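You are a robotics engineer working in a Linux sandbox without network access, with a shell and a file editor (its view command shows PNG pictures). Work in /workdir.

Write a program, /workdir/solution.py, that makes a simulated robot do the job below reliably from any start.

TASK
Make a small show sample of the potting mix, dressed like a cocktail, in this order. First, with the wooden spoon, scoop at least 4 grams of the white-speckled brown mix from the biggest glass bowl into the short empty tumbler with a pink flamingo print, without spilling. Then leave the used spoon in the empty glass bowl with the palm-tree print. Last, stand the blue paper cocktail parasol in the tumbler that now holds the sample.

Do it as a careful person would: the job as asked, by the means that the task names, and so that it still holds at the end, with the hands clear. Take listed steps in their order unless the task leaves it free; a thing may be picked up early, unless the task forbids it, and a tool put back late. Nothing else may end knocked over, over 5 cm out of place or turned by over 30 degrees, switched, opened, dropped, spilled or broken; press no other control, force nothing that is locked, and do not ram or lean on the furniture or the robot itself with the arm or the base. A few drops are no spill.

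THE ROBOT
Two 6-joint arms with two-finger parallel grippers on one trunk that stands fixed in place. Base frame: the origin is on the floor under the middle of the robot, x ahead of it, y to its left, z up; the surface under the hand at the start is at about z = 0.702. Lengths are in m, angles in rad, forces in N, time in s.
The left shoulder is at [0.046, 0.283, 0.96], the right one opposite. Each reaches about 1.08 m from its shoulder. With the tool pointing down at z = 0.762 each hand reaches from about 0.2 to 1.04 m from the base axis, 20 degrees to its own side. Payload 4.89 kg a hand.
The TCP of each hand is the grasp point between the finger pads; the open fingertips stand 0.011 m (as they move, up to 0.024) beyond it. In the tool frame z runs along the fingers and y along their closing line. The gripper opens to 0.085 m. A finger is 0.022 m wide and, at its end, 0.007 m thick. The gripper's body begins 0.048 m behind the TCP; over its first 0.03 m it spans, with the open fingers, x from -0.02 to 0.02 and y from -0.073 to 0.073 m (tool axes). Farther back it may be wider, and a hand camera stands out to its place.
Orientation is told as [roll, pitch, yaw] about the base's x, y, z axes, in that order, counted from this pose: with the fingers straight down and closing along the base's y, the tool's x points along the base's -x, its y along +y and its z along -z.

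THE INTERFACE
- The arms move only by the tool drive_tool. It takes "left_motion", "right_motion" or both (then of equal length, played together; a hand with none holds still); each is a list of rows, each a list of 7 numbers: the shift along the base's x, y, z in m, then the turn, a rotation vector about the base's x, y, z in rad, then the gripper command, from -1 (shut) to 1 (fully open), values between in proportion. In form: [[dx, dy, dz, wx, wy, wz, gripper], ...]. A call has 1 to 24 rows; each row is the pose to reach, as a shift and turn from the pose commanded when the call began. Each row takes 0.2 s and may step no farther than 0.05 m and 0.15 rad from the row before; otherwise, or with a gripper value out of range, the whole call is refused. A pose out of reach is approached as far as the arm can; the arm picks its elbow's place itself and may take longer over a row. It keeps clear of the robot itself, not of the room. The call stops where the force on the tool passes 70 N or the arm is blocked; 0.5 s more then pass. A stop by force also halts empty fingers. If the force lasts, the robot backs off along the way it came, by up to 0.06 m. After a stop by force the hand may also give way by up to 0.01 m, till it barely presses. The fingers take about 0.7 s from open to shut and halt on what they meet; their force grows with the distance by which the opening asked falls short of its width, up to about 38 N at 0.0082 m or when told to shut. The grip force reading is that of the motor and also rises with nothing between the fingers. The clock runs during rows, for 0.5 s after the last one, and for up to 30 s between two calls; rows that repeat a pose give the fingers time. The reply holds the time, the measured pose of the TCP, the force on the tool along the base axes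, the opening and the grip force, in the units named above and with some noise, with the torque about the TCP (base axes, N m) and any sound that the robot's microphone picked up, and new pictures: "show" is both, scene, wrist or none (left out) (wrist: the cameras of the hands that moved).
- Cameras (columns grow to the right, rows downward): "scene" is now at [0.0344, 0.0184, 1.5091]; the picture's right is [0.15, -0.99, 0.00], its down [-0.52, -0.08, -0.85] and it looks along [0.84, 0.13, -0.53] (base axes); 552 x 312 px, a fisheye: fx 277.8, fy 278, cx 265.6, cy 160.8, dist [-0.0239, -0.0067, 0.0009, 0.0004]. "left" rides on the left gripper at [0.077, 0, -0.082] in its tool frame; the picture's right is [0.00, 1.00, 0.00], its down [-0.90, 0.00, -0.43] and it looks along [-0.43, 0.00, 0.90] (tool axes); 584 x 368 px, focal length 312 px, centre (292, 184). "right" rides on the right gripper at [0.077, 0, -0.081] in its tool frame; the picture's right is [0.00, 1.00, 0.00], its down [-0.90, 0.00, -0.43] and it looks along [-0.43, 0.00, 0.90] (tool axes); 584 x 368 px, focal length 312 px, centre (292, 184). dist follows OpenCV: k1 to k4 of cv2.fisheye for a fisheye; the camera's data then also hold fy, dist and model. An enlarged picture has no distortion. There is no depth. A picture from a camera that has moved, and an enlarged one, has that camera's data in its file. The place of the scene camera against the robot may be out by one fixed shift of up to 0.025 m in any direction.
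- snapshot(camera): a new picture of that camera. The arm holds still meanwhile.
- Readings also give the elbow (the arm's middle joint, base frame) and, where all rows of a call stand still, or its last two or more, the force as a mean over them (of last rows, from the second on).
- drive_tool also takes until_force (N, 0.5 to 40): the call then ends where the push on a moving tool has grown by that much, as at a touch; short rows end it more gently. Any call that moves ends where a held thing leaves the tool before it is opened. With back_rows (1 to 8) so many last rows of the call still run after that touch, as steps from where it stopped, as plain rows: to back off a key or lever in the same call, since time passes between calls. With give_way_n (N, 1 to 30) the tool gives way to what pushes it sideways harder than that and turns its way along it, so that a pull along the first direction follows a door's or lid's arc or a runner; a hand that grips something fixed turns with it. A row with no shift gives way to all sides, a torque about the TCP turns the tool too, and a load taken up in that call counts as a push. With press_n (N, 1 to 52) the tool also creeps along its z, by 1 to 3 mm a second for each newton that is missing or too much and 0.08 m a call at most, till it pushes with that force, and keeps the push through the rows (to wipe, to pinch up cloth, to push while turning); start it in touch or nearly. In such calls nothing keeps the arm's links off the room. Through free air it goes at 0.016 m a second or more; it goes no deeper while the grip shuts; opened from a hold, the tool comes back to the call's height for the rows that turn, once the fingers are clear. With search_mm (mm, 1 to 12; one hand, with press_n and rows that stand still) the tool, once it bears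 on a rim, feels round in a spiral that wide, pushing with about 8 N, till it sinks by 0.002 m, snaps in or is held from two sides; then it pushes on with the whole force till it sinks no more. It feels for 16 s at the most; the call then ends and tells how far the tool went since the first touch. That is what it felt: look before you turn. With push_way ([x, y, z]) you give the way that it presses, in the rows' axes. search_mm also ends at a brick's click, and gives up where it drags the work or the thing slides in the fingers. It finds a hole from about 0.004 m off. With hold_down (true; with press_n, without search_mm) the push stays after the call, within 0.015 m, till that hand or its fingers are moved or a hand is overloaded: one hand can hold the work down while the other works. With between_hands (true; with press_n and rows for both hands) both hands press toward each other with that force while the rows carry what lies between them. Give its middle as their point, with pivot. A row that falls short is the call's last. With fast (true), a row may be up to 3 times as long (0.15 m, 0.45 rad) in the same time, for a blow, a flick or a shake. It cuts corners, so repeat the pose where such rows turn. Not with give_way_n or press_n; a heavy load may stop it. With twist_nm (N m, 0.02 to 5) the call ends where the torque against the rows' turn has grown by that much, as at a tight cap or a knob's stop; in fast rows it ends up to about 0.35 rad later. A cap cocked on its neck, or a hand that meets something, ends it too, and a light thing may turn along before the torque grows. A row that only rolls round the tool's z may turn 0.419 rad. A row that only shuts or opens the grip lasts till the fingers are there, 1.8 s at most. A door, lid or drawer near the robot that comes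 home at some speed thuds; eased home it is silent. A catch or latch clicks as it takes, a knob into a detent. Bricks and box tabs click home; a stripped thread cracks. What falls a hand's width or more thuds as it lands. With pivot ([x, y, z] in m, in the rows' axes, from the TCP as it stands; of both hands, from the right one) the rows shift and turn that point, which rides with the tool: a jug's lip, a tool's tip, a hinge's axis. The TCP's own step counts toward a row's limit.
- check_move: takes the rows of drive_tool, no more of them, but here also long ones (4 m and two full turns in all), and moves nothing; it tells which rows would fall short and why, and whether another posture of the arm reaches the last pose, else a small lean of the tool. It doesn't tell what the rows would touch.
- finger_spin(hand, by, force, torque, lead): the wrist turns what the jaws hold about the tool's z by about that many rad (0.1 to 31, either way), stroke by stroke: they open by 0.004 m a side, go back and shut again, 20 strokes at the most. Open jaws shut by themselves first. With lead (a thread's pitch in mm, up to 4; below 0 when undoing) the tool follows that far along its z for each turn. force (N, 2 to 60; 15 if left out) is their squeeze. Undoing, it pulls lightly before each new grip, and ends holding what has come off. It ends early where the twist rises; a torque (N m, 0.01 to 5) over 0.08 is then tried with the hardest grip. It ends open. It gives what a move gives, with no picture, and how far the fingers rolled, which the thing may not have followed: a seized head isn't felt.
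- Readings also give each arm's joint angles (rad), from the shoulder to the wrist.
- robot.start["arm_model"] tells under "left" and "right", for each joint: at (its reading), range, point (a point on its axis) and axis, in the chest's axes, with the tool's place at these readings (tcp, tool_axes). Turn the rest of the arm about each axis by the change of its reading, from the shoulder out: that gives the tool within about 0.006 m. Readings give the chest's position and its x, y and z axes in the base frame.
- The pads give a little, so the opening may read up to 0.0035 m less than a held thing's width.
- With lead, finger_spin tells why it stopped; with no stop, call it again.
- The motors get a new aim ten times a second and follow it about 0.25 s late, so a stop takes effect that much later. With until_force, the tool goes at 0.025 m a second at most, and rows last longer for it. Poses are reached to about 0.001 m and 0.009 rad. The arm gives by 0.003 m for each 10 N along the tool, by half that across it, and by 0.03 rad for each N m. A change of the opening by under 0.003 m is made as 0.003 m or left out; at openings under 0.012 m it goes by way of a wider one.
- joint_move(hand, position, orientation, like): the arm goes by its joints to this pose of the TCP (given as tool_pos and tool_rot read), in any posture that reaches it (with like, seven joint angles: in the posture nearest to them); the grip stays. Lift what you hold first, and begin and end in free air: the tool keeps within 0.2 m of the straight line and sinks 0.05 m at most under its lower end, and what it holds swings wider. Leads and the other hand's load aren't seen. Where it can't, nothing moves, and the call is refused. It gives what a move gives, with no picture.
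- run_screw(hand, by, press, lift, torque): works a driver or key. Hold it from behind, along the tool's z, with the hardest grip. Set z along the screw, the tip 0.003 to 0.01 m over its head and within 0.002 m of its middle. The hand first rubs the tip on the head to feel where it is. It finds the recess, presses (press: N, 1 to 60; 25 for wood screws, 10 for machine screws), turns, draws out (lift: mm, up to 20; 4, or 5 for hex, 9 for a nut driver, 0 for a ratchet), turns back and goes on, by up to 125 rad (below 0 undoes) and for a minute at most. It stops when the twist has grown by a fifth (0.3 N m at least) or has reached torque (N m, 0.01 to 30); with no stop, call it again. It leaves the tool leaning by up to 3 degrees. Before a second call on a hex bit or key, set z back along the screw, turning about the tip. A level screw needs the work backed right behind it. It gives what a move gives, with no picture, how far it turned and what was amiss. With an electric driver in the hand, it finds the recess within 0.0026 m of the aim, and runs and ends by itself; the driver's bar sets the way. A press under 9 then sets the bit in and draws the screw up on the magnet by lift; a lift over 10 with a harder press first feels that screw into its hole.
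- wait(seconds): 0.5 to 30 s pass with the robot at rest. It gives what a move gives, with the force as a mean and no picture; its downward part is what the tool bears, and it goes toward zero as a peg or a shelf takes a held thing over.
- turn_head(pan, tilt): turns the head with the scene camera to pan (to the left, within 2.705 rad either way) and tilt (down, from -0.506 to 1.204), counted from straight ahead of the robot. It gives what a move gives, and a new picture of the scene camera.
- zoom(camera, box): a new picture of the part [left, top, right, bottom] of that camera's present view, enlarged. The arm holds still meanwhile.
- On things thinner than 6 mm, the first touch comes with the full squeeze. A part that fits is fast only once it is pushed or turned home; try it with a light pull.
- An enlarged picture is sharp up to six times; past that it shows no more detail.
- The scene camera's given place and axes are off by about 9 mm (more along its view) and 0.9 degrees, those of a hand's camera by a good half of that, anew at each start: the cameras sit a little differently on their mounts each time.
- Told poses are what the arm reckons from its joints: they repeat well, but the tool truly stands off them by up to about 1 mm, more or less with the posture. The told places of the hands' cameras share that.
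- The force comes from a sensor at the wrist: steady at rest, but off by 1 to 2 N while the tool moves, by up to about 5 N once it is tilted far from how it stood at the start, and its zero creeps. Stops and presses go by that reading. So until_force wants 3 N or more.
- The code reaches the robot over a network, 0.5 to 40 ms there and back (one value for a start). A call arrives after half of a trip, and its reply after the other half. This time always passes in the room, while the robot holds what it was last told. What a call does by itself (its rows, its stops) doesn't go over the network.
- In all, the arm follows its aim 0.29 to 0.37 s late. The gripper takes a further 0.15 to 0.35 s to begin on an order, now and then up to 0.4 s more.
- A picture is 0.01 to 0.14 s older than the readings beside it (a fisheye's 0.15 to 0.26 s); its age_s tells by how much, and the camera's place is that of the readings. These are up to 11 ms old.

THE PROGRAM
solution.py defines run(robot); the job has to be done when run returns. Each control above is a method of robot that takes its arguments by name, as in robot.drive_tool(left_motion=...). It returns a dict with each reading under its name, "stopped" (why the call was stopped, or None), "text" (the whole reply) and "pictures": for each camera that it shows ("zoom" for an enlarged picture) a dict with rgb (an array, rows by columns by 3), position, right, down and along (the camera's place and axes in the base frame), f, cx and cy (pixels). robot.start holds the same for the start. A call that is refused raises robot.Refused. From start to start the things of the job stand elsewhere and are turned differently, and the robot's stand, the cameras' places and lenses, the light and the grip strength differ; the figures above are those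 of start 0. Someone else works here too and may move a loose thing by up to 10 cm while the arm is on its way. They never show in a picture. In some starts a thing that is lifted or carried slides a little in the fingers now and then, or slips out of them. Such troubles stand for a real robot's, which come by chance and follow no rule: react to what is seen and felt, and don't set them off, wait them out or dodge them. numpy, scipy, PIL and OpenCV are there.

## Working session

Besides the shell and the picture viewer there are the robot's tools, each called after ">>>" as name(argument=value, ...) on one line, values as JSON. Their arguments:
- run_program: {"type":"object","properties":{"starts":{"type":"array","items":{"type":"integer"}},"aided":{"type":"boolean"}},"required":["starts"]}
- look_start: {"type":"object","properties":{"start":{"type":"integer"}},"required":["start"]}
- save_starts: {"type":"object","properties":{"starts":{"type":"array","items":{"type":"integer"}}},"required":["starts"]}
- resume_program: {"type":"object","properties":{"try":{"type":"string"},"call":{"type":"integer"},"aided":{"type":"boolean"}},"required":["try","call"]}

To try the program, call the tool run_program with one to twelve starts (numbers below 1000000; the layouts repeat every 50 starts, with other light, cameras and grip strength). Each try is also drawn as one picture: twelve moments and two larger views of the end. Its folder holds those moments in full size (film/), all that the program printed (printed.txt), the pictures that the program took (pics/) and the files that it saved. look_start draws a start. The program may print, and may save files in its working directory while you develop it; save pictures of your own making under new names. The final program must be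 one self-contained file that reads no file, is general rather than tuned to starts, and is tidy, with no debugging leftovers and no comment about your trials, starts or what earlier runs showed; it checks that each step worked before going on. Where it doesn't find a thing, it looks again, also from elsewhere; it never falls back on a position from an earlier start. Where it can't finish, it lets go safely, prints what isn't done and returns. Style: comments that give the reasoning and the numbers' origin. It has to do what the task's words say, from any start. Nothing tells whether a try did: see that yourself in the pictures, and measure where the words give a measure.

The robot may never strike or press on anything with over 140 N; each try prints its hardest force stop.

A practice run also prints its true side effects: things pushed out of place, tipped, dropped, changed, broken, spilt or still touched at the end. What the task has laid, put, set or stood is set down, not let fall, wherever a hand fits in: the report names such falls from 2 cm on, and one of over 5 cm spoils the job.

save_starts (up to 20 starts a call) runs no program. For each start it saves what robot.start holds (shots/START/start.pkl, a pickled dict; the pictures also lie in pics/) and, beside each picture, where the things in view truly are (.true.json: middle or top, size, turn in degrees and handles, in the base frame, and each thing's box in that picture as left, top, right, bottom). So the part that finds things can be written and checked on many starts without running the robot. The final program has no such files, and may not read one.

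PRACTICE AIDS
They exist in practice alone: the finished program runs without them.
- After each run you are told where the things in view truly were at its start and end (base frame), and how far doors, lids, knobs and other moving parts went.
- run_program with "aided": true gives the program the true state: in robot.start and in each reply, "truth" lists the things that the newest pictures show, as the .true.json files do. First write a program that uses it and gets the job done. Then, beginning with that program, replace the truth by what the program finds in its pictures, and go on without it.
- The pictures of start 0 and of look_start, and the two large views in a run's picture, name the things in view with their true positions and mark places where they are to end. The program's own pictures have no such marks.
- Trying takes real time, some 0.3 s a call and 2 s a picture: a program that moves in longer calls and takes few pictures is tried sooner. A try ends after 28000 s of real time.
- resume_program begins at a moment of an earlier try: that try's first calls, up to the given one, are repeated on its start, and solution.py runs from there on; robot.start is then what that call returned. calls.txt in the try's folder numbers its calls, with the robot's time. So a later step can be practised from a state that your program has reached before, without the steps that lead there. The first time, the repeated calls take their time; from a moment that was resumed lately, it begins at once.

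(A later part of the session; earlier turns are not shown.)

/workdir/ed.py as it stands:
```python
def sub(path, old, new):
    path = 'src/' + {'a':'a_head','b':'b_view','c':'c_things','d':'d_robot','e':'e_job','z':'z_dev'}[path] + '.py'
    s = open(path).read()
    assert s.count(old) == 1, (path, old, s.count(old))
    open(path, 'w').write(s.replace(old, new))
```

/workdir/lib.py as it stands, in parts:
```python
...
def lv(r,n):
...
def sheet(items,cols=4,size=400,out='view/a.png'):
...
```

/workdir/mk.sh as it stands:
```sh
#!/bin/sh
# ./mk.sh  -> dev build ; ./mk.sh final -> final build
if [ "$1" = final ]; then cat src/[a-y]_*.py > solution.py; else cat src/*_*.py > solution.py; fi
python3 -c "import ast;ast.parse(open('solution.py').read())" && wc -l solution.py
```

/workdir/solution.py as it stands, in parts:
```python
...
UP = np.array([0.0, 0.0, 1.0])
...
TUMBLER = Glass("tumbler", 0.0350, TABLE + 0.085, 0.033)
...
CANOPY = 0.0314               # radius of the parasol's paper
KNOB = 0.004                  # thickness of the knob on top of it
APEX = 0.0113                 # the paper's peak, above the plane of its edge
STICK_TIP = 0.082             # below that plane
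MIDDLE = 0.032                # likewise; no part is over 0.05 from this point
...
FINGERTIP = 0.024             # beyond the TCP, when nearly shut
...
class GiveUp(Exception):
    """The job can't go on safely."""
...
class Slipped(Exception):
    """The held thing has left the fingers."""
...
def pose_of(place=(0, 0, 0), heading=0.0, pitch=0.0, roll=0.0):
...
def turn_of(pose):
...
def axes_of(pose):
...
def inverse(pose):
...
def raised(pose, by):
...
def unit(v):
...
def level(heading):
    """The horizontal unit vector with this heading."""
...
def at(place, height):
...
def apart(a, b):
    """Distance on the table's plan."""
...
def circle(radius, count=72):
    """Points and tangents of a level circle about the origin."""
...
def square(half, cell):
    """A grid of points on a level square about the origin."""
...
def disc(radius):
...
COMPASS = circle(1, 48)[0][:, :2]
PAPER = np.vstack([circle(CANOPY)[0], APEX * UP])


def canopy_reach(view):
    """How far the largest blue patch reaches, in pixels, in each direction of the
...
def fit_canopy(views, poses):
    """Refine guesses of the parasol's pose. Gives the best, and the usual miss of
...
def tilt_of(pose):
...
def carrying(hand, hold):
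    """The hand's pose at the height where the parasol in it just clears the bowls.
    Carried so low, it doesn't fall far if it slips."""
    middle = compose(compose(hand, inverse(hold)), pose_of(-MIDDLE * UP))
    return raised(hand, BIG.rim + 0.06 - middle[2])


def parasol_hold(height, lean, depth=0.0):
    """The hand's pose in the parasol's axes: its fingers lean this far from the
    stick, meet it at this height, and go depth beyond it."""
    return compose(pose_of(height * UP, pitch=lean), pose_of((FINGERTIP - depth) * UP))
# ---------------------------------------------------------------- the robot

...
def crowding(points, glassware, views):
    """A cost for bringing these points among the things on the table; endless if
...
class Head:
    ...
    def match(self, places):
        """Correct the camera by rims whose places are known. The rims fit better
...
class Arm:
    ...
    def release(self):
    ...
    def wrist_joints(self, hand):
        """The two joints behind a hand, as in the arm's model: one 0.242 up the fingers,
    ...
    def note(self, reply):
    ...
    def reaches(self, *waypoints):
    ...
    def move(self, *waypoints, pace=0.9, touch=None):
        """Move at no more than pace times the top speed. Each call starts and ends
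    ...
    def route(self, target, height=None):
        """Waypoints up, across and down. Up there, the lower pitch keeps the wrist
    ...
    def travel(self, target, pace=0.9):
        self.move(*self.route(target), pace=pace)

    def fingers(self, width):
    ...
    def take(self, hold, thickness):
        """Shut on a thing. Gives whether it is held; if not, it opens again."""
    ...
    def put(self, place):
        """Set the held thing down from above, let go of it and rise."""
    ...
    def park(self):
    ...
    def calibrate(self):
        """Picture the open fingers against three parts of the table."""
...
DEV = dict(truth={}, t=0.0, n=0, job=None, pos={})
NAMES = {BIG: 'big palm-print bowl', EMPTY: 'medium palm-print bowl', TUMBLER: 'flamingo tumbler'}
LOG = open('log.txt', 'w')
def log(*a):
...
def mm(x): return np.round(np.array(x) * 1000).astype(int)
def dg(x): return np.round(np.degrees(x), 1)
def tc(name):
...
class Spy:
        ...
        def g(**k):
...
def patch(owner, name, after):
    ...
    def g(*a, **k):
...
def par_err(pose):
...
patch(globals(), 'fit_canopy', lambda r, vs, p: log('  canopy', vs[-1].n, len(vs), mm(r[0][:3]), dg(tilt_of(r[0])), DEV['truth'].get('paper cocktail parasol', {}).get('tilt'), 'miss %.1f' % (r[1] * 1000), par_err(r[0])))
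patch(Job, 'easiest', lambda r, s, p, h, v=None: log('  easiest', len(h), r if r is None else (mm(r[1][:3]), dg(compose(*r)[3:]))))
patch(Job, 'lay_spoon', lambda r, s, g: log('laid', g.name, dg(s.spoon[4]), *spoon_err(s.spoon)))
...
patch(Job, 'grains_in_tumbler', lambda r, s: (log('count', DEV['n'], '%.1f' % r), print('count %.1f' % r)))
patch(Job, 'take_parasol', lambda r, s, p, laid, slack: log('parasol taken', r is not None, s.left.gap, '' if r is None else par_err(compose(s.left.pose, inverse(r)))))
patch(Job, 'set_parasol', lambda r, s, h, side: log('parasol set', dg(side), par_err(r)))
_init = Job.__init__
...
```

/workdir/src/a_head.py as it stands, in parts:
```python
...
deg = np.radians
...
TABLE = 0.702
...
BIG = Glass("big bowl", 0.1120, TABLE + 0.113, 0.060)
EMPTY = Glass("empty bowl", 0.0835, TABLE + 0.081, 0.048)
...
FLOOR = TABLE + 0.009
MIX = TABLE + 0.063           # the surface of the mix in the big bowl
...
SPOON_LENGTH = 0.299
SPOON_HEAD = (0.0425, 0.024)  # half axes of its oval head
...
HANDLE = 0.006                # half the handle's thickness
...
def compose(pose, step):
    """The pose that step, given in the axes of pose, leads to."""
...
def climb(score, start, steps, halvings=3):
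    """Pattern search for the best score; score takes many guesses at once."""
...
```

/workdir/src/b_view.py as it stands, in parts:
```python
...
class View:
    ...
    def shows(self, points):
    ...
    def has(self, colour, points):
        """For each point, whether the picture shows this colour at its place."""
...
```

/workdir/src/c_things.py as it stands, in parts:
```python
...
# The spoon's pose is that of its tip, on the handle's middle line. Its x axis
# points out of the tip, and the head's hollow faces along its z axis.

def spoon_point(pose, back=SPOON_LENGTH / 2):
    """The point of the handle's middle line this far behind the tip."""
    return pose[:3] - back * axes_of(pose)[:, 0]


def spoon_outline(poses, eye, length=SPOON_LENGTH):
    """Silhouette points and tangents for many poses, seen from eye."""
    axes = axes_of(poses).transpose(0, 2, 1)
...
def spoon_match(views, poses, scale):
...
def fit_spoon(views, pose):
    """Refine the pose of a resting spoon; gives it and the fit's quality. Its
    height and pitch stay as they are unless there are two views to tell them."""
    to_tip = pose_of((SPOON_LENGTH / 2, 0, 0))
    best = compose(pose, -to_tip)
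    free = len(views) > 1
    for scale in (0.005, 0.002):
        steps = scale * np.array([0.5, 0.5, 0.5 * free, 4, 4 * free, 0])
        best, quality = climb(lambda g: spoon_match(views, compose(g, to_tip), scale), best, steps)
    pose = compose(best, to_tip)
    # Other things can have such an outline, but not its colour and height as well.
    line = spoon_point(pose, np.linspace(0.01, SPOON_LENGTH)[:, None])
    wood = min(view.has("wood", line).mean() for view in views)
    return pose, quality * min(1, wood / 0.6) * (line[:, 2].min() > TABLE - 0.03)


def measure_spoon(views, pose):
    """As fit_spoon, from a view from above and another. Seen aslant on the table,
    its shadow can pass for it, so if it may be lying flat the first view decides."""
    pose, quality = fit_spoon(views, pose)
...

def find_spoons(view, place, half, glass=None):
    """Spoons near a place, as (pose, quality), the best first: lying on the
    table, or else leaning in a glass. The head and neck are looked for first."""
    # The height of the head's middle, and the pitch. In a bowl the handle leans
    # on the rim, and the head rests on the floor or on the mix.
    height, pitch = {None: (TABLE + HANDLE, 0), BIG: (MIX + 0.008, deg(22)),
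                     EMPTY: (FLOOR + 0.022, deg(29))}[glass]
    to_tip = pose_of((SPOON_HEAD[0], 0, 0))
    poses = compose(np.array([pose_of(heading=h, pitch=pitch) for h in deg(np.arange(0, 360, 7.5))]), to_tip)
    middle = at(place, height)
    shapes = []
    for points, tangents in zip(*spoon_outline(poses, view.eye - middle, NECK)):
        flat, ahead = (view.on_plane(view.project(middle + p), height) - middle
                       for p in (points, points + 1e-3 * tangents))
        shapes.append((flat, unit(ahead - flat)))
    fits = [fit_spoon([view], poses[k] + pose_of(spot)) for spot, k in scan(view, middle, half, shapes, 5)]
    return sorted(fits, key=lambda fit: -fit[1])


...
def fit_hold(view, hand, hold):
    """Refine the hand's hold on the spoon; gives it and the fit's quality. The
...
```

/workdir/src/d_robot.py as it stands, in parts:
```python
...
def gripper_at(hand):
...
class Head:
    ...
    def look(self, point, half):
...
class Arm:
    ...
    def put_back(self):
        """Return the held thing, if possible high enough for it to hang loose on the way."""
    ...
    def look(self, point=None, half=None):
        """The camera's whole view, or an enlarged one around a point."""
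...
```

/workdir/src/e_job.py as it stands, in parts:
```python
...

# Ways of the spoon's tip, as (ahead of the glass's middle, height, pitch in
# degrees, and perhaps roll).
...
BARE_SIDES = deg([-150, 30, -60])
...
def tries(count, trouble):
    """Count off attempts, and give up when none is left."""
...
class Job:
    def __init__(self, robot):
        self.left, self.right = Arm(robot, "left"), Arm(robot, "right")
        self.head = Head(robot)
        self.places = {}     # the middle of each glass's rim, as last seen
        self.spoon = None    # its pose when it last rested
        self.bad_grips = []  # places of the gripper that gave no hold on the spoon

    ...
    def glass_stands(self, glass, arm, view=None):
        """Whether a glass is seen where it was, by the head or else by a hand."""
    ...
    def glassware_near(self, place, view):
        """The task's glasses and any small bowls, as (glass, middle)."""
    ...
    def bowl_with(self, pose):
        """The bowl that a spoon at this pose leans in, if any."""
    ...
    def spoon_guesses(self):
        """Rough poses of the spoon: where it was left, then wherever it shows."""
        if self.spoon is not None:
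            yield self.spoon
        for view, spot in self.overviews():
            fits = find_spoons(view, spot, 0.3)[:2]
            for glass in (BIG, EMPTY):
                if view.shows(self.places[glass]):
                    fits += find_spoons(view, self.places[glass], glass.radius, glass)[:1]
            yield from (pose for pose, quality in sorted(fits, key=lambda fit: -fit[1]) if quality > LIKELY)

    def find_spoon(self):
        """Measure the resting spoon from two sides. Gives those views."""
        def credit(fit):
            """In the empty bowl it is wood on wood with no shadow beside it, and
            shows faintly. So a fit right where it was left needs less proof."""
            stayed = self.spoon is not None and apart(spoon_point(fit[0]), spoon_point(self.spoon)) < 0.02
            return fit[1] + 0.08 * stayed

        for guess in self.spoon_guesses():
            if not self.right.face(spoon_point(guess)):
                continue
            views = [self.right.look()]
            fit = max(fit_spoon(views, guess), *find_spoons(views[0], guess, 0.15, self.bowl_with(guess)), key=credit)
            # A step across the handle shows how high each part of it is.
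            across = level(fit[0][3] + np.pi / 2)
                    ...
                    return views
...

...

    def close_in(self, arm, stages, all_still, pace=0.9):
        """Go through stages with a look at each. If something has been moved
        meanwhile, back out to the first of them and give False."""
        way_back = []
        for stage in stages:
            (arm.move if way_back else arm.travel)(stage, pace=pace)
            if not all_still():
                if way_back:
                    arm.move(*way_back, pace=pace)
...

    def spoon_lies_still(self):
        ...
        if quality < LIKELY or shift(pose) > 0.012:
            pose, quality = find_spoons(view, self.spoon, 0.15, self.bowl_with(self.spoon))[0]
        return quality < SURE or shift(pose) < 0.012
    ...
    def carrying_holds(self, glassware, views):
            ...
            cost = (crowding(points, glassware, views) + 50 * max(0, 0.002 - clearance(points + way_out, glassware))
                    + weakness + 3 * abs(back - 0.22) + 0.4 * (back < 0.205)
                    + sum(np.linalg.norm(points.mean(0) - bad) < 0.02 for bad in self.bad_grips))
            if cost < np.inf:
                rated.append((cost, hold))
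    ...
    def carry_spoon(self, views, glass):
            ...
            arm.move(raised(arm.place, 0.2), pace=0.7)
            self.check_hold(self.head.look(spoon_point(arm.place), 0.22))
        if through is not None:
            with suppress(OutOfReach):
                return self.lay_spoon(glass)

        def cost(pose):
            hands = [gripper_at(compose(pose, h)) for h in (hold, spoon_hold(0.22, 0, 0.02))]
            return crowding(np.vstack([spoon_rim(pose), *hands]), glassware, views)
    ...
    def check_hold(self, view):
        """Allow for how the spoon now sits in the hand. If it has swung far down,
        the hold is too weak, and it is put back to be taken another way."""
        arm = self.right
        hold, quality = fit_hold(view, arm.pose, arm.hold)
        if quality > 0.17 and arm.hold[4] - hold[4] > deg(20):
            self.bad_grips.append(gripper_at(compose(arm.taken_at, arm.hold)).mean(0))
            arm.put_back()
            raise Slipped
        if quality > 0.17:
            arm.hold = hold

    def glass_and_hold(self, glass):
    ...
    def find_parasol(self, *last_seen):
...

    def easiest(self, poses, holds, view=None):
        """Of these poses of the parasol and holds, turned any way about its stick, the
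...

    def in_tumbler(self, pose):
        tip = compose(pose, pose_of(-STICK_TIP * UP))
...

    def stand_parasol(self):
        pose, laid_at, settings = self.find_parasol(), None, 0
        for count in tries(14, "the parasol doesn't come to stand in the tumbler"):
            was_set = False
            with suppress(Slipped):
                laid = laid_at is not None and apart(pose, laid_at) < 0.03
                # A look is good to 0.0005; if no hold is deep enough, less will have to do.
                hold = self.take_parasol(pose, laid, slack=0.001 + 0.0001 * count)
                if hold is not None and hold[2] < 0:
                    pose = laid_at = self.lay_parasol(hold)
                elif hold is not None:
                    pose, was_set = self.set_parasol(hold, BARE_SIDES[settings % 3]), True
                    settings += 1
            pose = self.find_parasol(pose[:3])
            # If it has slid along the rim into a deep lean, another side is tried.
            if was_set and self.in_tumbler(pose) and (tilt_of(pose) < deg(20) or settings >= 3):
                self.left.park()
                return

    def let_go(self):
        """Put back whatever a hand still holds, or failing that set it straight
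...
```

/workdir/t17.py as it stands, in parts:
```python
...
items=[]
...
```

```bash
cd /workdir && for s in 228 224 205; do echo == $s; sed 's/  */ /g' runs/073_start$s/log.txt | awk '/laid empty/{f=1} f' | grep -v "track\|easiest\|canopy [0-9]* [13] \|stirrer\|straw" | grep -v "canopy.* 1[0-9][0-9]\.[0-9] " | cut -c1-110 | awk '!/canopy/ || $4!=p {print} {p=$4}' | tail -22; done
```

```text
== 228
289.2 laid empty bowl 31.6 err c [2, 0, -4] h [3, -1, -2]
293.2 spoon 64 [ 715 -105 706] [19.8 33. ] q 0.45 err c [2, -2, 2] h [2, -2, 2]
302.1 canopy 69 2 [907 168 858] 33.7 28 miss 0.3 [ 2 -3 1]
312.7 stop: stopped in row 8 (left hand): the held t stand_parasol>take_parasol
315.9 canopy 75 2 [886 168 885] 39.8 38 miss 0.3 [-2 1 2]
326.8 parasol taken True 0.0032 [ 0 0 -1]
337.0 stop: stopped in row 2 (left hand): the force stand_parasol>set_parasol
340.3 parasol set -150.0 [ 2 0 -2]
344.3 canopy 84 2 [293 -51 790] 10.4 10 miss 0.2 [2 2 2]
350.1 end; real 356 s
== 224
264.7 laid empty bowl 32.1 err c [2, 0, -6] h [3, 0, -7]
268.5 spoon 60 [ 643 -215 704] [10.6 30.4] q 0.39 err c [-8, 2, 3] h [-7, 2, 4]
277.0 canopy 65 2 [856 117 858] 32.2 28 miss 0.3 [0 2 1]
288.1 parasol taken True 0.0036 [ 0 -2 0]
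296.4 stop: stopped in row 2 (left hand): the held t stand_parasol>set_parasol
314.3 canopy 76 2 [305 -14 783] 22.9 26 miss 0.3 [-3 -1 2]
325.5 stop: stopped in row 6 (left hand): the held t stand_parasol>take_parasol
331.0 canopy 82 2 [304 -11 782] 26.5 28 miss 0.2 [0 2 2]
342.4 stop: stopped in row 5 (left hand): the held t stand_parasol>take_parasol
347.8 canopy 88 2 [305 -12 782] 25.7 28 miss 0.2 [2 0 2]
359.9 parasol taken True 0.0036 [3 0 0]
370.7 parasol set -150.0 [ 1 0 -2]
374.8 canopy 96 2 [305 -18 790] 10.6 11 miss 0.3 [0 2 2]
380.4 end; real 367 s
== 205
195.5 laid empty bowl 31.7 err c [0, -2, -6] h [0, -2, -7]
199.8 spoon 48 [ 727 -111 706] [19.2 31.2] q 0.39 err c [-6, 1, 1] h [-5, 1, 1]
208.5 canopy 53 2 [909 169 857] 33.1 28 miss 0.3 [ 4 -4 3]
218.9 parasol taken True 0.0031 [ 0 2 -1]
221.6 stop: stopped in row 11 (left hand): the held stand_parasol>set_parasol>close_in
221.6 text: heard: thud stand_parasol>set_parasol>close_in
235.9 canopy 62 2 [515 17 731] 70.4 70 miss 0.2 [1 1 3]
247.2 parasol taken True 0.0035 [-3 0 1]
261.2 * MOVED paper cocktail parasol [-2 -5 -9] tilt 70 stand_parasol>lay_parasol
272.1 canopy 70 2 [419 158 728] 68.6 70 miss 0.1 [-3 2 0]
287.1 stop: stopped in row 6 (left hand): the held t stand_parasol>take_parasol
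293.8 canopy 77 2 [434 155 729] 68.6 70 miss 0.2 [-3 -2 0]
306.4 stop: stopped in row 5 (left hand): the held t stand_parasol>take_parasol
312.9 canopy 84 2 [432 151 730] 68.7 70 miss 0.1 [-2 2 -1]
325.5 stop: stopped in row 6 (left hand): the held t stand_parasol>take_parasol
331.7 canopy 91 2 [430 151 729] 68.3 70 miss 0.2 [-4 2 0]
345.0 parasol taken True 0.0031 [-1 2 0]
356.5 parasol set -150.0 [-1 0 -1]
360.4 canopy 100 2 [387 -52 790] 11.7 12 miss 0.2 [0 2 1]
366.0 end; real 362 s
```

```bash
cd /workdir && python3 - <<'E'
from ed import sub
sub('c', """    free = len(views) > 1
    for scale in (0.005, 0.002):
        steps = scale * np.array([0.5, 0.5, 0.5 * free, 4, 4 * free, 0])
        best, quality = climb(lambda g: spoon_match(views, compose(g, to_tip), scale), best, steps)
    pose = compose(best, to_tip)
    # Other things can have such an outline, but not its colour and height as well.
    line = spoon_point(pose, np.linspace(0.01, SPOON_LENGTH)[:, None])
    wood = min(view.has("wood", line).mean() for view in views)
    return pose, quality * min(1, wood / 0.6) * (line[:, 2].min() > TABLE - 0.03)
""", """    free = len(views) > 1

    def score(middles, scale):
        sunk = TABLE - middles[:, 2] + SPOON_LENGTH / 2 * abs(np.sin(middles[:, 4]))
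        return spoon_match(views, compose(middles, to_tip), scale) - 20 * np.maximum(sunk, 0)

    for scale in (0.005, 0.002):
        steps = scale * np.array([0.5, 0.5, 0.5 * free, 4, 4 * free, 0])
        best, quality = climb(lambda g: score(g, scale), best, steps)
    pose = compose(best, to_tip)
    # Other things can have such an outline, but not its colour as well.
    line = spoon_point(pose, np.linspace(0.01, SPOON_LENGTH)[:, None])
    return pose, quality * min(1, min(view.has("wood", line).mean() for view in views) / 0.6)
""")
sub('c', '''def find_spoons(view, place, half, glass=None):
    """Spoons near a place, as (pose, quality), the best first: lying on the
    table, or else leaning in a glass. The head and neck are looked for first."""
    # The height of the head's middle, and the pitch. In a bowl the handle leans
    # on the rim, and the head rests on the floor or on the mix.
    height, pitch = {None: (TABLE + HANDLE, 0), BIG: (MIX + 0.008, deg(22)),
                     EMPTY: (FLOOR + 0.022, deg(29))}[glass]
    to_tip''', '''def posture_of(pose):
    return spoon_point(pose, SPOON_HEAD[0])[2], pose[4]


def find_spoons(view, place, half, posture):
    """Spoons in this posture near a place, as (pose, quality), the best first.
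    The head and neck are looked for first."""
    height, pitch = posture
    to_tip''')
sub('c', """# points out of the tip, and the head's hollow faces along its z axis.
""", """# points out of the tip, and the head's hollow faces along its z axis.

# Its postures at rest, as the height of the head's middle and the pitch. At a bowl
# it leans in with its handle on the rim, or is propped up with its neck on the rim.
FLAT = (TABLE + HANDLE, 0.0)
POSTURES = {BIG: [(MIX + 0.008, deg(22)), (BIG.rim + 0.025, deg(-30))],
            EMPTY: [(FLOOR + 0.022, deg(29)), (EMPTY.rim + 0.022, deg(-22))]}

""")
sub('e', """            fits = find_spoons(view, spot, 0.3)[:2]
            for glass in (BIG, EMPTY):
                if view.shows(self.places[glass]):
                    fits += find_spoons(view, self.places[glass], glass.radius, glass)[:1]
""", """            fits = find_spoons(view, spot, 0.3, FLAT)[:2]
            for glass, postures in POSTURES.items():
                for posture in postures if view.shows(self.places[glass]) else []:
                    fits += find_spoons(view, self.places[glass], glass.radius, posture)[:1]
""")
sub('e', """            fit = max(fit_spoon(views, guess), *find_spoons(views[0], guess, 0.15, self.bowl_with(guess)), key=credit)
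""", """            fit = max(fit_spoon(views, guess), *find_spoons(views[0], guess, 0.15, posture_of(guess)), key=credit)
""")
sub('e', "find_spoons(view, self.spoon, 0.15, self.bowl_with(self.spoon))[0]", "find_spoons(view, self.spoon, 0.15, posture_of(self.spoon))[0]")
sub('e', """            self.check_hold(self.head.look(spoon_point(arm.place), 0.22))
""", """            self.check_hold(self.head.look(spoon_point(arm.place), 0.22))
            if hold[4] - arm.hold[4] > deg(20):
                # It has swung far down, so the hold is too weak. The table swings it back.
                self.bad_grips.append(gripper_at(compose(self.spoon, hold)).mean(0))
                arm.hold = hold
                return arm.put_back()
""")
sub('e', '''        """Allow for how the spoon now sits in the hand. If it has swung far down,
        the hold is too weak, and it is put back to be taken another way."""
        arm = self.right
        hold, quality = fit_hold(view, arm.pose, arm.hold)
        if quality > 0.17 and arm.hold[4] - hold[4] > deg(20):
            self.bad_grips.append(gripper_at(compose(arm.taken_at, arm.hold)).mean(0))
            arm.put_back()
            raise Slipped
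        if quality > 0.17:
            arm.hold = hold
''', '''        """Allow for how the spoon now sits in the hand. Partly hidden by the gripper,
        it gives a quality of 0.16 or more, while a chance fit is mostly under 0.1."""
        hold, quality = fit_hold(view, self.right.pose, self.right.hold)
        if quality > 0.12:
            self.right.hold = hold
''')
E
python3 - <<'E'
exec(open('loads.py').read().split("if __name__")[0])
t=lv('073_start200',60).p['truth']['wooden spoon']; print(t)
import os
sheet([('072_start151',n) for n in range(74,84)],cols=5,size=310)
E
```

```text
{'name': 'wooden spoon', 'centre': [0.511, -0.266, 0.765], 'size': [0.299, 0.048, 0.016], 'yaw': 8.0, 'tilt': 26, 'foot_top_z': [0.695, 0.834], 'handles': [[0.457, -0.273, 0.741]]}
```

View /workdir/view/a.png

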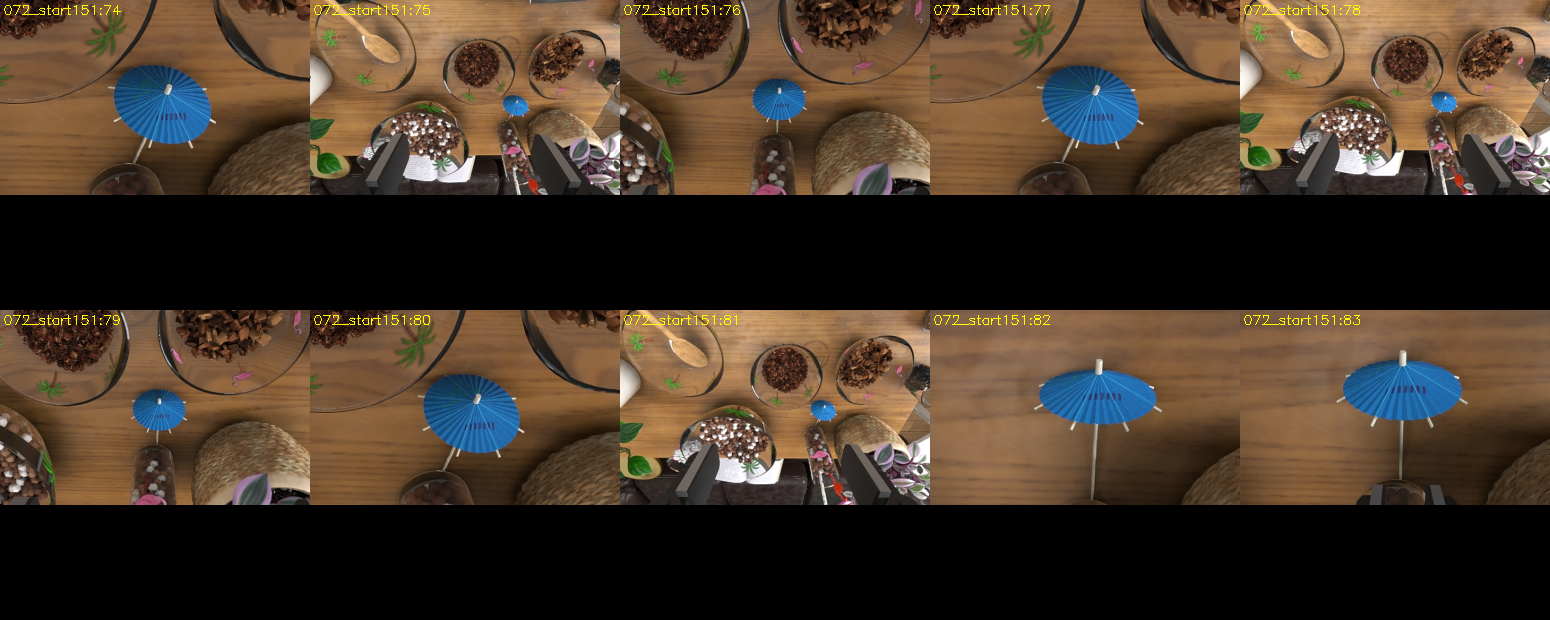

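```bash
cd /workdir && grep -n -B3 -A1 "^LYING_HOLDS\|^KNOB_HOLDS\|^PARASOL_HOLDS" final_v1.py final_v2.py src_bak*/e_job.py | cut -c1-200 | awk '!s[substr($0,index($0,"py")+7)]++' | head -40; cat exp_knob2.py
```

```text
final_v2.py-825-# near its tip and deeply, or higher up and less so where a glass or the table is close.
final_v2.py-826-# Their leans keep the camera off the table when the parasol is laid down.
final_v2.py-827-STANDING_HOLDS = [parasol_hold(APEX - 0.0005, 0)]
final_v2.py:828:LYING_HOLDS = [parasol_hold(APEX + 0.001, lean, 0.005) for lean in deg([-22, 22])]
final_v2.py-829-STICK_HOLDS = [[compose(parasol_hold(height - STICK_TIP, lean), pose_of(-depth * UP))
--
src_bak3/e_job.py-16-# touch would send it skidding. Where the knob is out of reach, they reach 0.012
src_bak3/e_job.py-17-# past the stick, at leans that keep the camera off the table when it is laid down.
src_bak3/e_job.py-18-STANDING_HOLDS = [parasol_hold(APEX - 0.0005, 0)]
src_bak3/e_job.py:19:LYING_HOLDS = [parasol_hold(APEX + 0.001, lean, 0.005) for lean in deg([-22, 22])]
src_bak3/e_job.py-20-STICK_HOLDS = [compose(parasol_hold(0.035 - STICK_TIP, lean), pose_of(-0.012 * UP))
src_bak5/e_job.py-17-# near its tip and deeply, or higher up and less so where a glass or the table is close.
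src_bak5/e_job.py-18-# Their leans keep the camera off the table when the parasol is laid down.
src_bak5/e_job.py-21-STICK_HOLDS = [[compose(parasol_hold(height - STICK_TIP, lean), pose_of(-depth * UP))
src_bak7/e_job.py-16-# The parasol's knob is under 0.005 long, so the fingertips go straight down it to
src_bak7/e_job.py-17-# the paper. If it lies, they stop just clear of that: a touch would send it skidding.
src_bak7/e_job.py:19:LYING_HOLDS = [parasol_hold(APEX, 0)]
src_bak7/e_job.py-20-# A fallen one is taken by the stick: deeply, or less so where a glass or the table

def run(robot):
    spy = Spy(robot); j = Job(spy); arm = j.left
    def seat():
        v = DEV['lastfit']; ft = compose(inverse(v[0]), compose(arm.pose, pose_of(-FINGERTIP * UP)))
        t = DEV['truth'].get('paper cocktail parasol')
        return 'h %.1f miss %.1f' % ((ft[2] - APEX) * 1000, v[1] * 1000)
    patch(globals(), 'fit_canopy', lambda r, vs, p: (DEV.update(lastfit=r), arm.taken_at is not None and print(seat(), end='; ')))
    try:
        arm.calibrate(); j.right.park()
        j.head.look(np.array([0.6, -0.05, 0.75]), 0.4)
        j.places = {g: at(tc(n), g.rim) for g, n in NAMES.items()}; j.head.match(j.places)
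        pose = None
        for k in range(CYCLES):
            pose = j.find_parasol(*([] if pose is None else [pose[:3]]))
            try:
                hold = j.take_parasol(pose, slack=0.001)
                if hold is None: print('missed'); continue
                p = compose(arm.pose, inverse(hold)); fit_canopy([arm.look(p[:3], 0.055)], [p])
                if hold[2] > 0:
                    _, h = j.easiest([pose_of((0.42, 0.1, 0.87))], [hold])
                    arm.travel(compose(pose_of((0.42, 0.1, 0.87)), h)); fit_canopy([arm.look(np.array((0.42, 0.1, 0.87)), 0.055)], [compose(arm.pose, inverse(hold))])
                pose = j.lay_parasol(hold); print('S' if hold[2] < 0 else 'K', 'laid')
            except Slipped: print('LOST')
    except Exception: traceback.print_exc(file=LOG); print(traceback.format_exc()[-300:])
```

```bash
cd /workdir && cp -r src src_bak8 && python3 - <<'E'
from ed import sub
sub('c', '''def parasol_hold(height, lean, depth=0.0):
    """The hand's pose in the parasol's axes: its fingers lean this far from the
    stick, meet it at this height, and go depth beyond it."""
    return compose(pose_of(height * UP, pitch=lean), pose_of((FINGERTIP - depth) * UP))
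''', '''def parasol_hold(height, lean, depth=0.0, aside=0.0):
    """The hand's pose in the parasol's axes: its fingers lean this far from the stick,
    meet it at this height with their middle so far aside, and go depth beyond it."""
    return compose(pose_of(height * UP, pitch=lean), pose_of((aside, 0, FINGERTIP - depth)))


def side_hold(lean, depth):
    """A hold across the knob, with the fingers' edge (0.011 from their middle) at
    the paper's peak, unless their corner would then dig into its 20 degree slope."""
    corner = depth * max(0, np.cos(lean) - np.tan(deg(20)) * abs(np.sin(lean)))
    return parasol_hold(APEX + corner, lean, depth, -0.011 * np.sign(lean))


def drawing_out(pose):
    """The standing parasol's way out of its glass, whose rim is no higher than the
    paper's peak. From a tall one it leans over as it comes, so that it stays low."""
    x, y, _ = axes_of(pose)[:, 2]
    pivot = pose[:3] + 0.008 * UP
    more = max(0, min(deg(72), np.arccos(np.clip((CARRY - pivot[2]) / 0.065, 0, 1))) - tilt_of(pose))
    way = []
    for drawn, share in ((0.035, 0), (0.065, 0.5), (0.097, 1)):
        turn = Rotation.from_rotvec(share * more * unit([-y, x + 1e-9, 0])) * turn_of(pose)
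        way.append(np.r_[pivot + turn.apply(drawn * UP), turn.as_euler("ZYX")])
    return way
''')
sub('c', '''    """The hand's pose at the height where the parasol in it just clears the bowls.
    Carried so low, it doesn't fall far if it slips."""
    middle = compose(compose(hand, inverse(hold)), pose_of(-MIDDLE * UP))
    return raised(hand, BIG.rim + 0.06 - middle[2])
''', '''    """The hand's pose, moved up or down to carry the parasol in it."""
    middle = compose(compose(hand, inverse(hold)), pose_of(-MIDDLE * UP))
    return raised(hand, CARRY - middle[2])
''')
sub('c', '''PAPER = np.vstack([circle(CANOPY)[0], APEX * UP])
''', '''PAPER = np.vstack([circle(CANOPY)[0], APEX * UP])
# With its middle at this height it just clears the bowls, and doesn't fall far if it slips.
CARRY = BIG.rim + 0.06
''')
s=open('src/e_job.py').read()
a=s.index("# The parasol's knob is under 0.005 long"); b=s.index("# Ways of the spoon's tip")
s=s[:a]+'''# The parasol's holds come in ranks, the surest first. Its knob is under 0.005 long,
# so the fingers have to come right up to the paper: from the top while it stands.
STANDING_HOLDS = [[parasol_hold(APEX - 0.0005, 0)]]
# A fallen one is taken across the knob, or else by the stick: deeply, or less so where a
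# glass or the table is close. Their leans keep the fingers off the paper.
FALLEN_HOLDS = [[side_hold(deg(78), 0.008)], [side_hold(deg(-78), 0.008), side_hold(deg(50), 0.003)]] + [
    [parasol_hold(height - STICK_TIP, deg(lean), depth)
     for lean in (-115, -100, -85, -70, 70, 85, 100, 115, 130) if abs(lean) > 90 or height < 0.04]
    for height, depth in ((0.035, 0.012), (0.047, 0.007), (0.025, 0.007), (0.06, 0.007), (0.012, 0.005))]

'''+s[b:]
a=s.index("    def easiest(self"); b=s.index("    def in_tumbler(self")
s=s[:a]+'''    def easiest(self, poses, ranks, view):
        """Of these poses of the parasol and ranks of holds, turned any way about its stick,
        the best pair in reach: with the hand upright, ahead, on its own side, and its way
        in clear of the things in view. Gives None twice if there is none."""
        arm = self.left
        glassware = self.glassware_near(poses[0], view) if poses else []

        def cost(pose, hold):
            hand = compose(pose, hold)
            points = gripper_at(hand)
            wrist, forearm = arm.wrist_joints(hand)
            # The forearm, 0.06 in radius, has to pass over the tumblers. The wrist's
            # turn ends near the headings that point back at its shoulder.
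            if (points[:, 2].min() < TABLE + 0.001 or forearm[2] < TUMBLER.rim + 0.06
                    or not deg(-150) < hand[3] < deg(120)):
                return np.inf
            way_in = [points + back * axes_of(hand)[:, 2] for back in (0, 0.06, 0.12)]
            return (2 * tilt_of(hand) + 0.2 * abs(hand[3]) + 2 * apart(wrist, arm.rest)
                    + sum(crowding(stage, glassware, [view]) for stage in way_in) + 3 * self.setbacks(points))

        def in_reach(pose, hold):
            """Both from above and along the fingers."""
            hand = compose(pose, hold)
            return all(arm.reaches(*arm.route(near), hand)
                       for near in (carrying(hand, hold), compose(hand, pose_of(0.11 * UP))))

        turned = [(rank, compose(pose_of(heading=turn), hold))
                  for rank, holds in enumerate(ranks) for hold in holds for turn in deg(range(0, 360, 15))]
        rated = sorted(((cost(pose, hold) + 0.5 * rank, pose, hold) for pose in poses for rank, hold in turned),
                       key=lambda entry: entry[0])
        return next((pair for total, *pair in rated[:40] if total < np.inf and in_reach(*pair)), (None, None))

    def take_parasol(self, pose, slack):
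        """Gives the hand's hold on it, or None if it wasn't caught. On the knob, the
        fingers have to come within slack of the paper's peak."""
        arm, views = self.left, []
        stands = tilt_of(pose) < deg(45)
        _, hold = self.easiest([pose], STANDING_HOLDS if stands else FALLEN_HOLDS, arm.look())
        if hold is None:
            return None

        def still():
            """The looks on the way in also measure it anew, and better. The fingers
            may hide much of a fallen one."""
            nonlocal pose
            view = arm.look(pose[:3], 0.055)
            seen, miss = fit_canopy([view], [pose])
            if miss > 0.001:
                return not stands
            if np.linalg.norm(seen[:3] - pose[:3]) > (0.006 if views else 0.015):
                return False
            views.append(view)
            pose, _ = fit_canopy(views, [seen])
            return True

        def short_of_grip(by):
            return compose(compose(pose, hold), pose_of(by * UP))

        def shallow():
            seen, miss = fit_canopy([arm.look(pose[:3], 0.055)], [pose])
            meant = compose(arm.pose, inverse(hold))
            return miss < 0.001 and hold[2] > 0 and compose(inverse(seen), meant)[2] > slack

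        arm.width = 0.02
        try:
            # A fallen one may lie by tall things, so the hand feels its way down to it.
            stages = (0.11, 0.06, 0.02) if stands else (0.2, 0.11, 0.06, 0.02)
            if not self.close_in(arm, map(short_of_grip, stages), still, touch=None if stands else 4):
                if not stands:
                    self.bad_grips.append(gripper_at(short_of_grip(0)).mean(0))
                return None
            arm.move(short_of_grip(0), touch=3)
        except OutOfReach:
            return None
        if not arm.take(pose_of(), KNOB) or shallow():
            arm.fingers(0.02)
            arm.move(short_of_grip(0.11))
            return None
        way = [compose(p, hold) for p in drawing_out(pose)] if stands else [short_of_grip(0.05)]
        arm.move(*way, carrying(way[-1], hold), pace=0.6)
        arm.cruise = TABLE
        return hold

    def lay_parasol(self, hold):
        """Lay it on its side on bare table, where it can be taken by the surest hold.
        About 0.42 ahead, the hand has room to lean either way."""
        arm = self.left
        middle = at((0.42, self.places[TUMBLER][1] + 0.2), TABLE)
        view = self.head.look(middle, 0.2)

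        def cost(spot):
            return crowding(spot + disc(0.08), self.places.items(), [view]) + apart(spot, middle)

        for spot in sorted(middle + square(0.06, 0.03).reshape(-1, 3), key=cost)[:8]:
            # Its ribs touch the table, and its tip is 0.01 over it.
            poses = [pose_of(spot + 0.032 * UP, heading, deg(75)) for heading in deg([90, 120, -90, -120])]
            pose, turned = self.easiest(poses, [[hold]], view)
            if pose is not None:
                arm.travel(carrying(compose(pose, turned), turned))
                arm.put(compose(pose, turned))
                return pose
        raise GiveUp("no room to lay the parasol down")

    def set_parasol(self, hold, side):
        """Gives where it was set, or None if the hold doesn't allow that. So little mix
        can't hold it up, and let go in the middle it would swing far over. So its tip
        is set near the wall, and its stick against the rim."""
        arm = self.left

        def upright(tip_height):
            return pose_of(at(self.places[TUMBLER], tip_height + STICK_TIP))

        def leaning():
            tip = at(self.places[TUMBLER], FLOOR + 0.001) + 0.020 * level(side)
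            return compose(pose_of(tip, 0, deg(7) * np.cos(side), -deg(7) * np.sin(side)), pose_of(STICK_TIP * UP))

        _, hold = self.easiest([leaning()], [[hold]], self.head.look(self.places[TUMBLER], 0.25))
        if hold is None:
            return None
        for _ in tries(6, "the tumbler doesn't stay in sight and in place"):
            over = compose(upright(TUMBLER.rim + 0.012), hold)
            if self.close_in(arm, [carrying(over, hold), over], lambda: self.glass_stands(TUMBLER, arm)):
                break
        arm.move(compose(upright(FLOOR + 0.035), hold))
        arm.put(compose(leaning(), hold))
        return leaning()

'''+s[b:]
a=s.index("    def stand_parasol(self"); b=s.index("    def let_go(self")
s=s[:a]+'''    def stand_parasol(self):
        pose, settings = self.find_parasol(), 0
        for count in tries(14, "the parasol doesn't come to stand in the tumbler"):
            set_at = None
            with suppress(Slipped):
                # A look is good to 0.0005; if no hold is deep enough, less will have to do.
                hold = self.take_parasol(pose, slack=0.001 + 0.0001 * count)
                if hold is not None:
                    set_at = self.set_parasol(hold, BARE_SIDES[settings % 3])
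                    pose = self.lay_parasol(hold) if set_at is None else set_at
            pose = self.find_parasol(pose[:3])
            settings += set_at is not None
            # If it has slid along the rim into a deep lean, another side is tried.
            if set_at is not None and self.in_tumbler(pose) and (tilt_of(pose) < deg(20) or settings >= 3):
                self.left.park()
                return

'''+s[b:]
open('src/e_job.py','w').write(s)
sub('e', '''    def close_in(self, arm, stages, all_still, pace=0.9):
        """Go through stages with a look at each. If something has been moved
        meanwhile, back out to the first of them and give False."""
        way_back = []
        for stage in stages:
            (arm.move if way_back else arm.travel)(stage, pace=pace)
            if not all_still():
''', '''    def setbacks(self, points):
        """How often a gripper at about these points has come to nothing."""
        return sum(np.linalg.norm(points.mean(0) - bad) < 0.02 for bad in self.bad_grips)

    def close_in(self, arm, stages, all_still, pace=0.9, touch=None):
        """Go through stages with a look at each. If something has been moved meanwhile,
        or is felt on the way, back out to the first of them and give False."""
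        way_back = []
        for stage in stages:
            free = arm.move(stage, pace=pace, touch=touch) if way_back else arm.travel(stage, pace=pace)
            if not (free and all_still()):
''')
sub('e', """                    + weakness + 3 * abs(back - 0.22) + 0.4 * (back < 0.205)
                    + sum(np.linalg.norm(points.mean(0) - bad) < 0.02 for bad in self.bad_grips))
""", """                    + weakness + 3 * abs(back - 0.22) + 0.4 * (back < 0.205) + self.setbacks(points))
""")
sub('e', "# places of the gripper that gave no hold on the spoon", "# places of the gripper that gave no hold")
sub('d', "        self.move(*self.route(target), pace=pace)\n", "        return self.move(*self.route(target), pace=pace)\n")
sub('z', "patch(Job, 'easiest', lambda r, s, p, h, v=None: log('  easiest', len(h), r if r is None else (mm(r[1][:3]), dg(compose(*r)[3:]))))",
 "patch(Job, 'easiest', lambda r, s, p, h, v: log('  easiest', len(h), None if r[1] is None else (mm(r[1][2]), dg(r[1][4]), dg(compose(*r)[3:]))))")
sub('z', "lambda r, s, p, laid, slack: log(", "lambda r, s, p, slack: log(")
sub('z', "log('parasol set', dg(side), par_err(r))", "log('parasol set', dg(side), r is not None and par_err(r))")
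E
cat > exp_drop4.py <<'E'

def run(robot):
    spy = Spy(robot); j = Job(spy); arm = j.left
    patch(Job, 'take_parasol', lambda r, s, p, slack: print('miss' if r is None else 'S' if r[2] < 0 else 'L%d' % dg(r[4]) if tilt_of(p) > 0.8 else 'K', end=' '))
    patch(Job, 'lay_parasol', lambda r, s, h: print('laid', end=' '))
    Slipped.__init__ = lambda s: print('LOST', end=' ')
    def state():
        arm.park(); j.head.look(np.array([0.6, 0.05, 0.75]), 0.4); t = DEV['truth']['paper cocktail parasol']; return t['centre'], t['tilt']
    try:
        arm.calibrate(); j.right.park()
        j.head.look(np.array([0.6, -0.05, 0.75]), 0.4)
        j.places = {g: at(tc(n), g.rim) for g, n in NAMES.items()}; j.head.match(j.places)
        j.head.look(np.array([0.8, 0.05, 0.75]), 0.4); a = at(tc('paper cocktail parasol')[:2] - (0.10, 0.008), 0.89)
        rng = np.random.default_rng(int(abs(a[0] * 1e4) + j.places[TUMBLER][0] * 1e5 + robot.start['pictures']['scene']['rgb'].sum() % 1000))
        for k, share in enumerate([0, *rng.permutation(np.linspace(0.1, 0.75, DROPS) + rng.uniform(-0.05, 0.05, DROPS))]):
            hold = None
            for _ in range(4):
                with suppress(Slipped):
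                    hold = j.take_parasol(j.find_parasol(), 0.002)
                if hold is not None: break
            b = at(j.places[TUMBLER], 0.94); p = a + share * (b - a); d = unit(b - a)
            with suppress(Slipped):
                if k: arm.travel(carrying(pose_of(p - 0.02 * d, pitch=-1.1 * (1 - share)), hold))
                arm.release(); arm.width = 0.0
                rows = arm.rows(np.array([arm.pose + pose_of(k * d) for k in (0.005, 0.02, 0.05, 0.09, 0.12, 0.14)]))
                for r in rows['left_motion'][int(k > 0):]: r[6] = -0.6
                arm.note(spy.drive_tool(**rows))
            arm.fingers(0.03); s = state(); log('DROPPED', share, s); print('dropped %.2f' % share, s, end=' ')
            t0 = DEV['t']; j.bad_grips = []
            j.stand_parasol(); print('ok', state()[1], int(DEV['t'] - t0))
    except Exception: traceback.print_exc(file=LOG); print(traceback.format_exc()[-120:])
E
./mk.sh && (echo DROPS=2; cat exp_drop4.py) >> solution.py
```

```text
1558 solution.py
```

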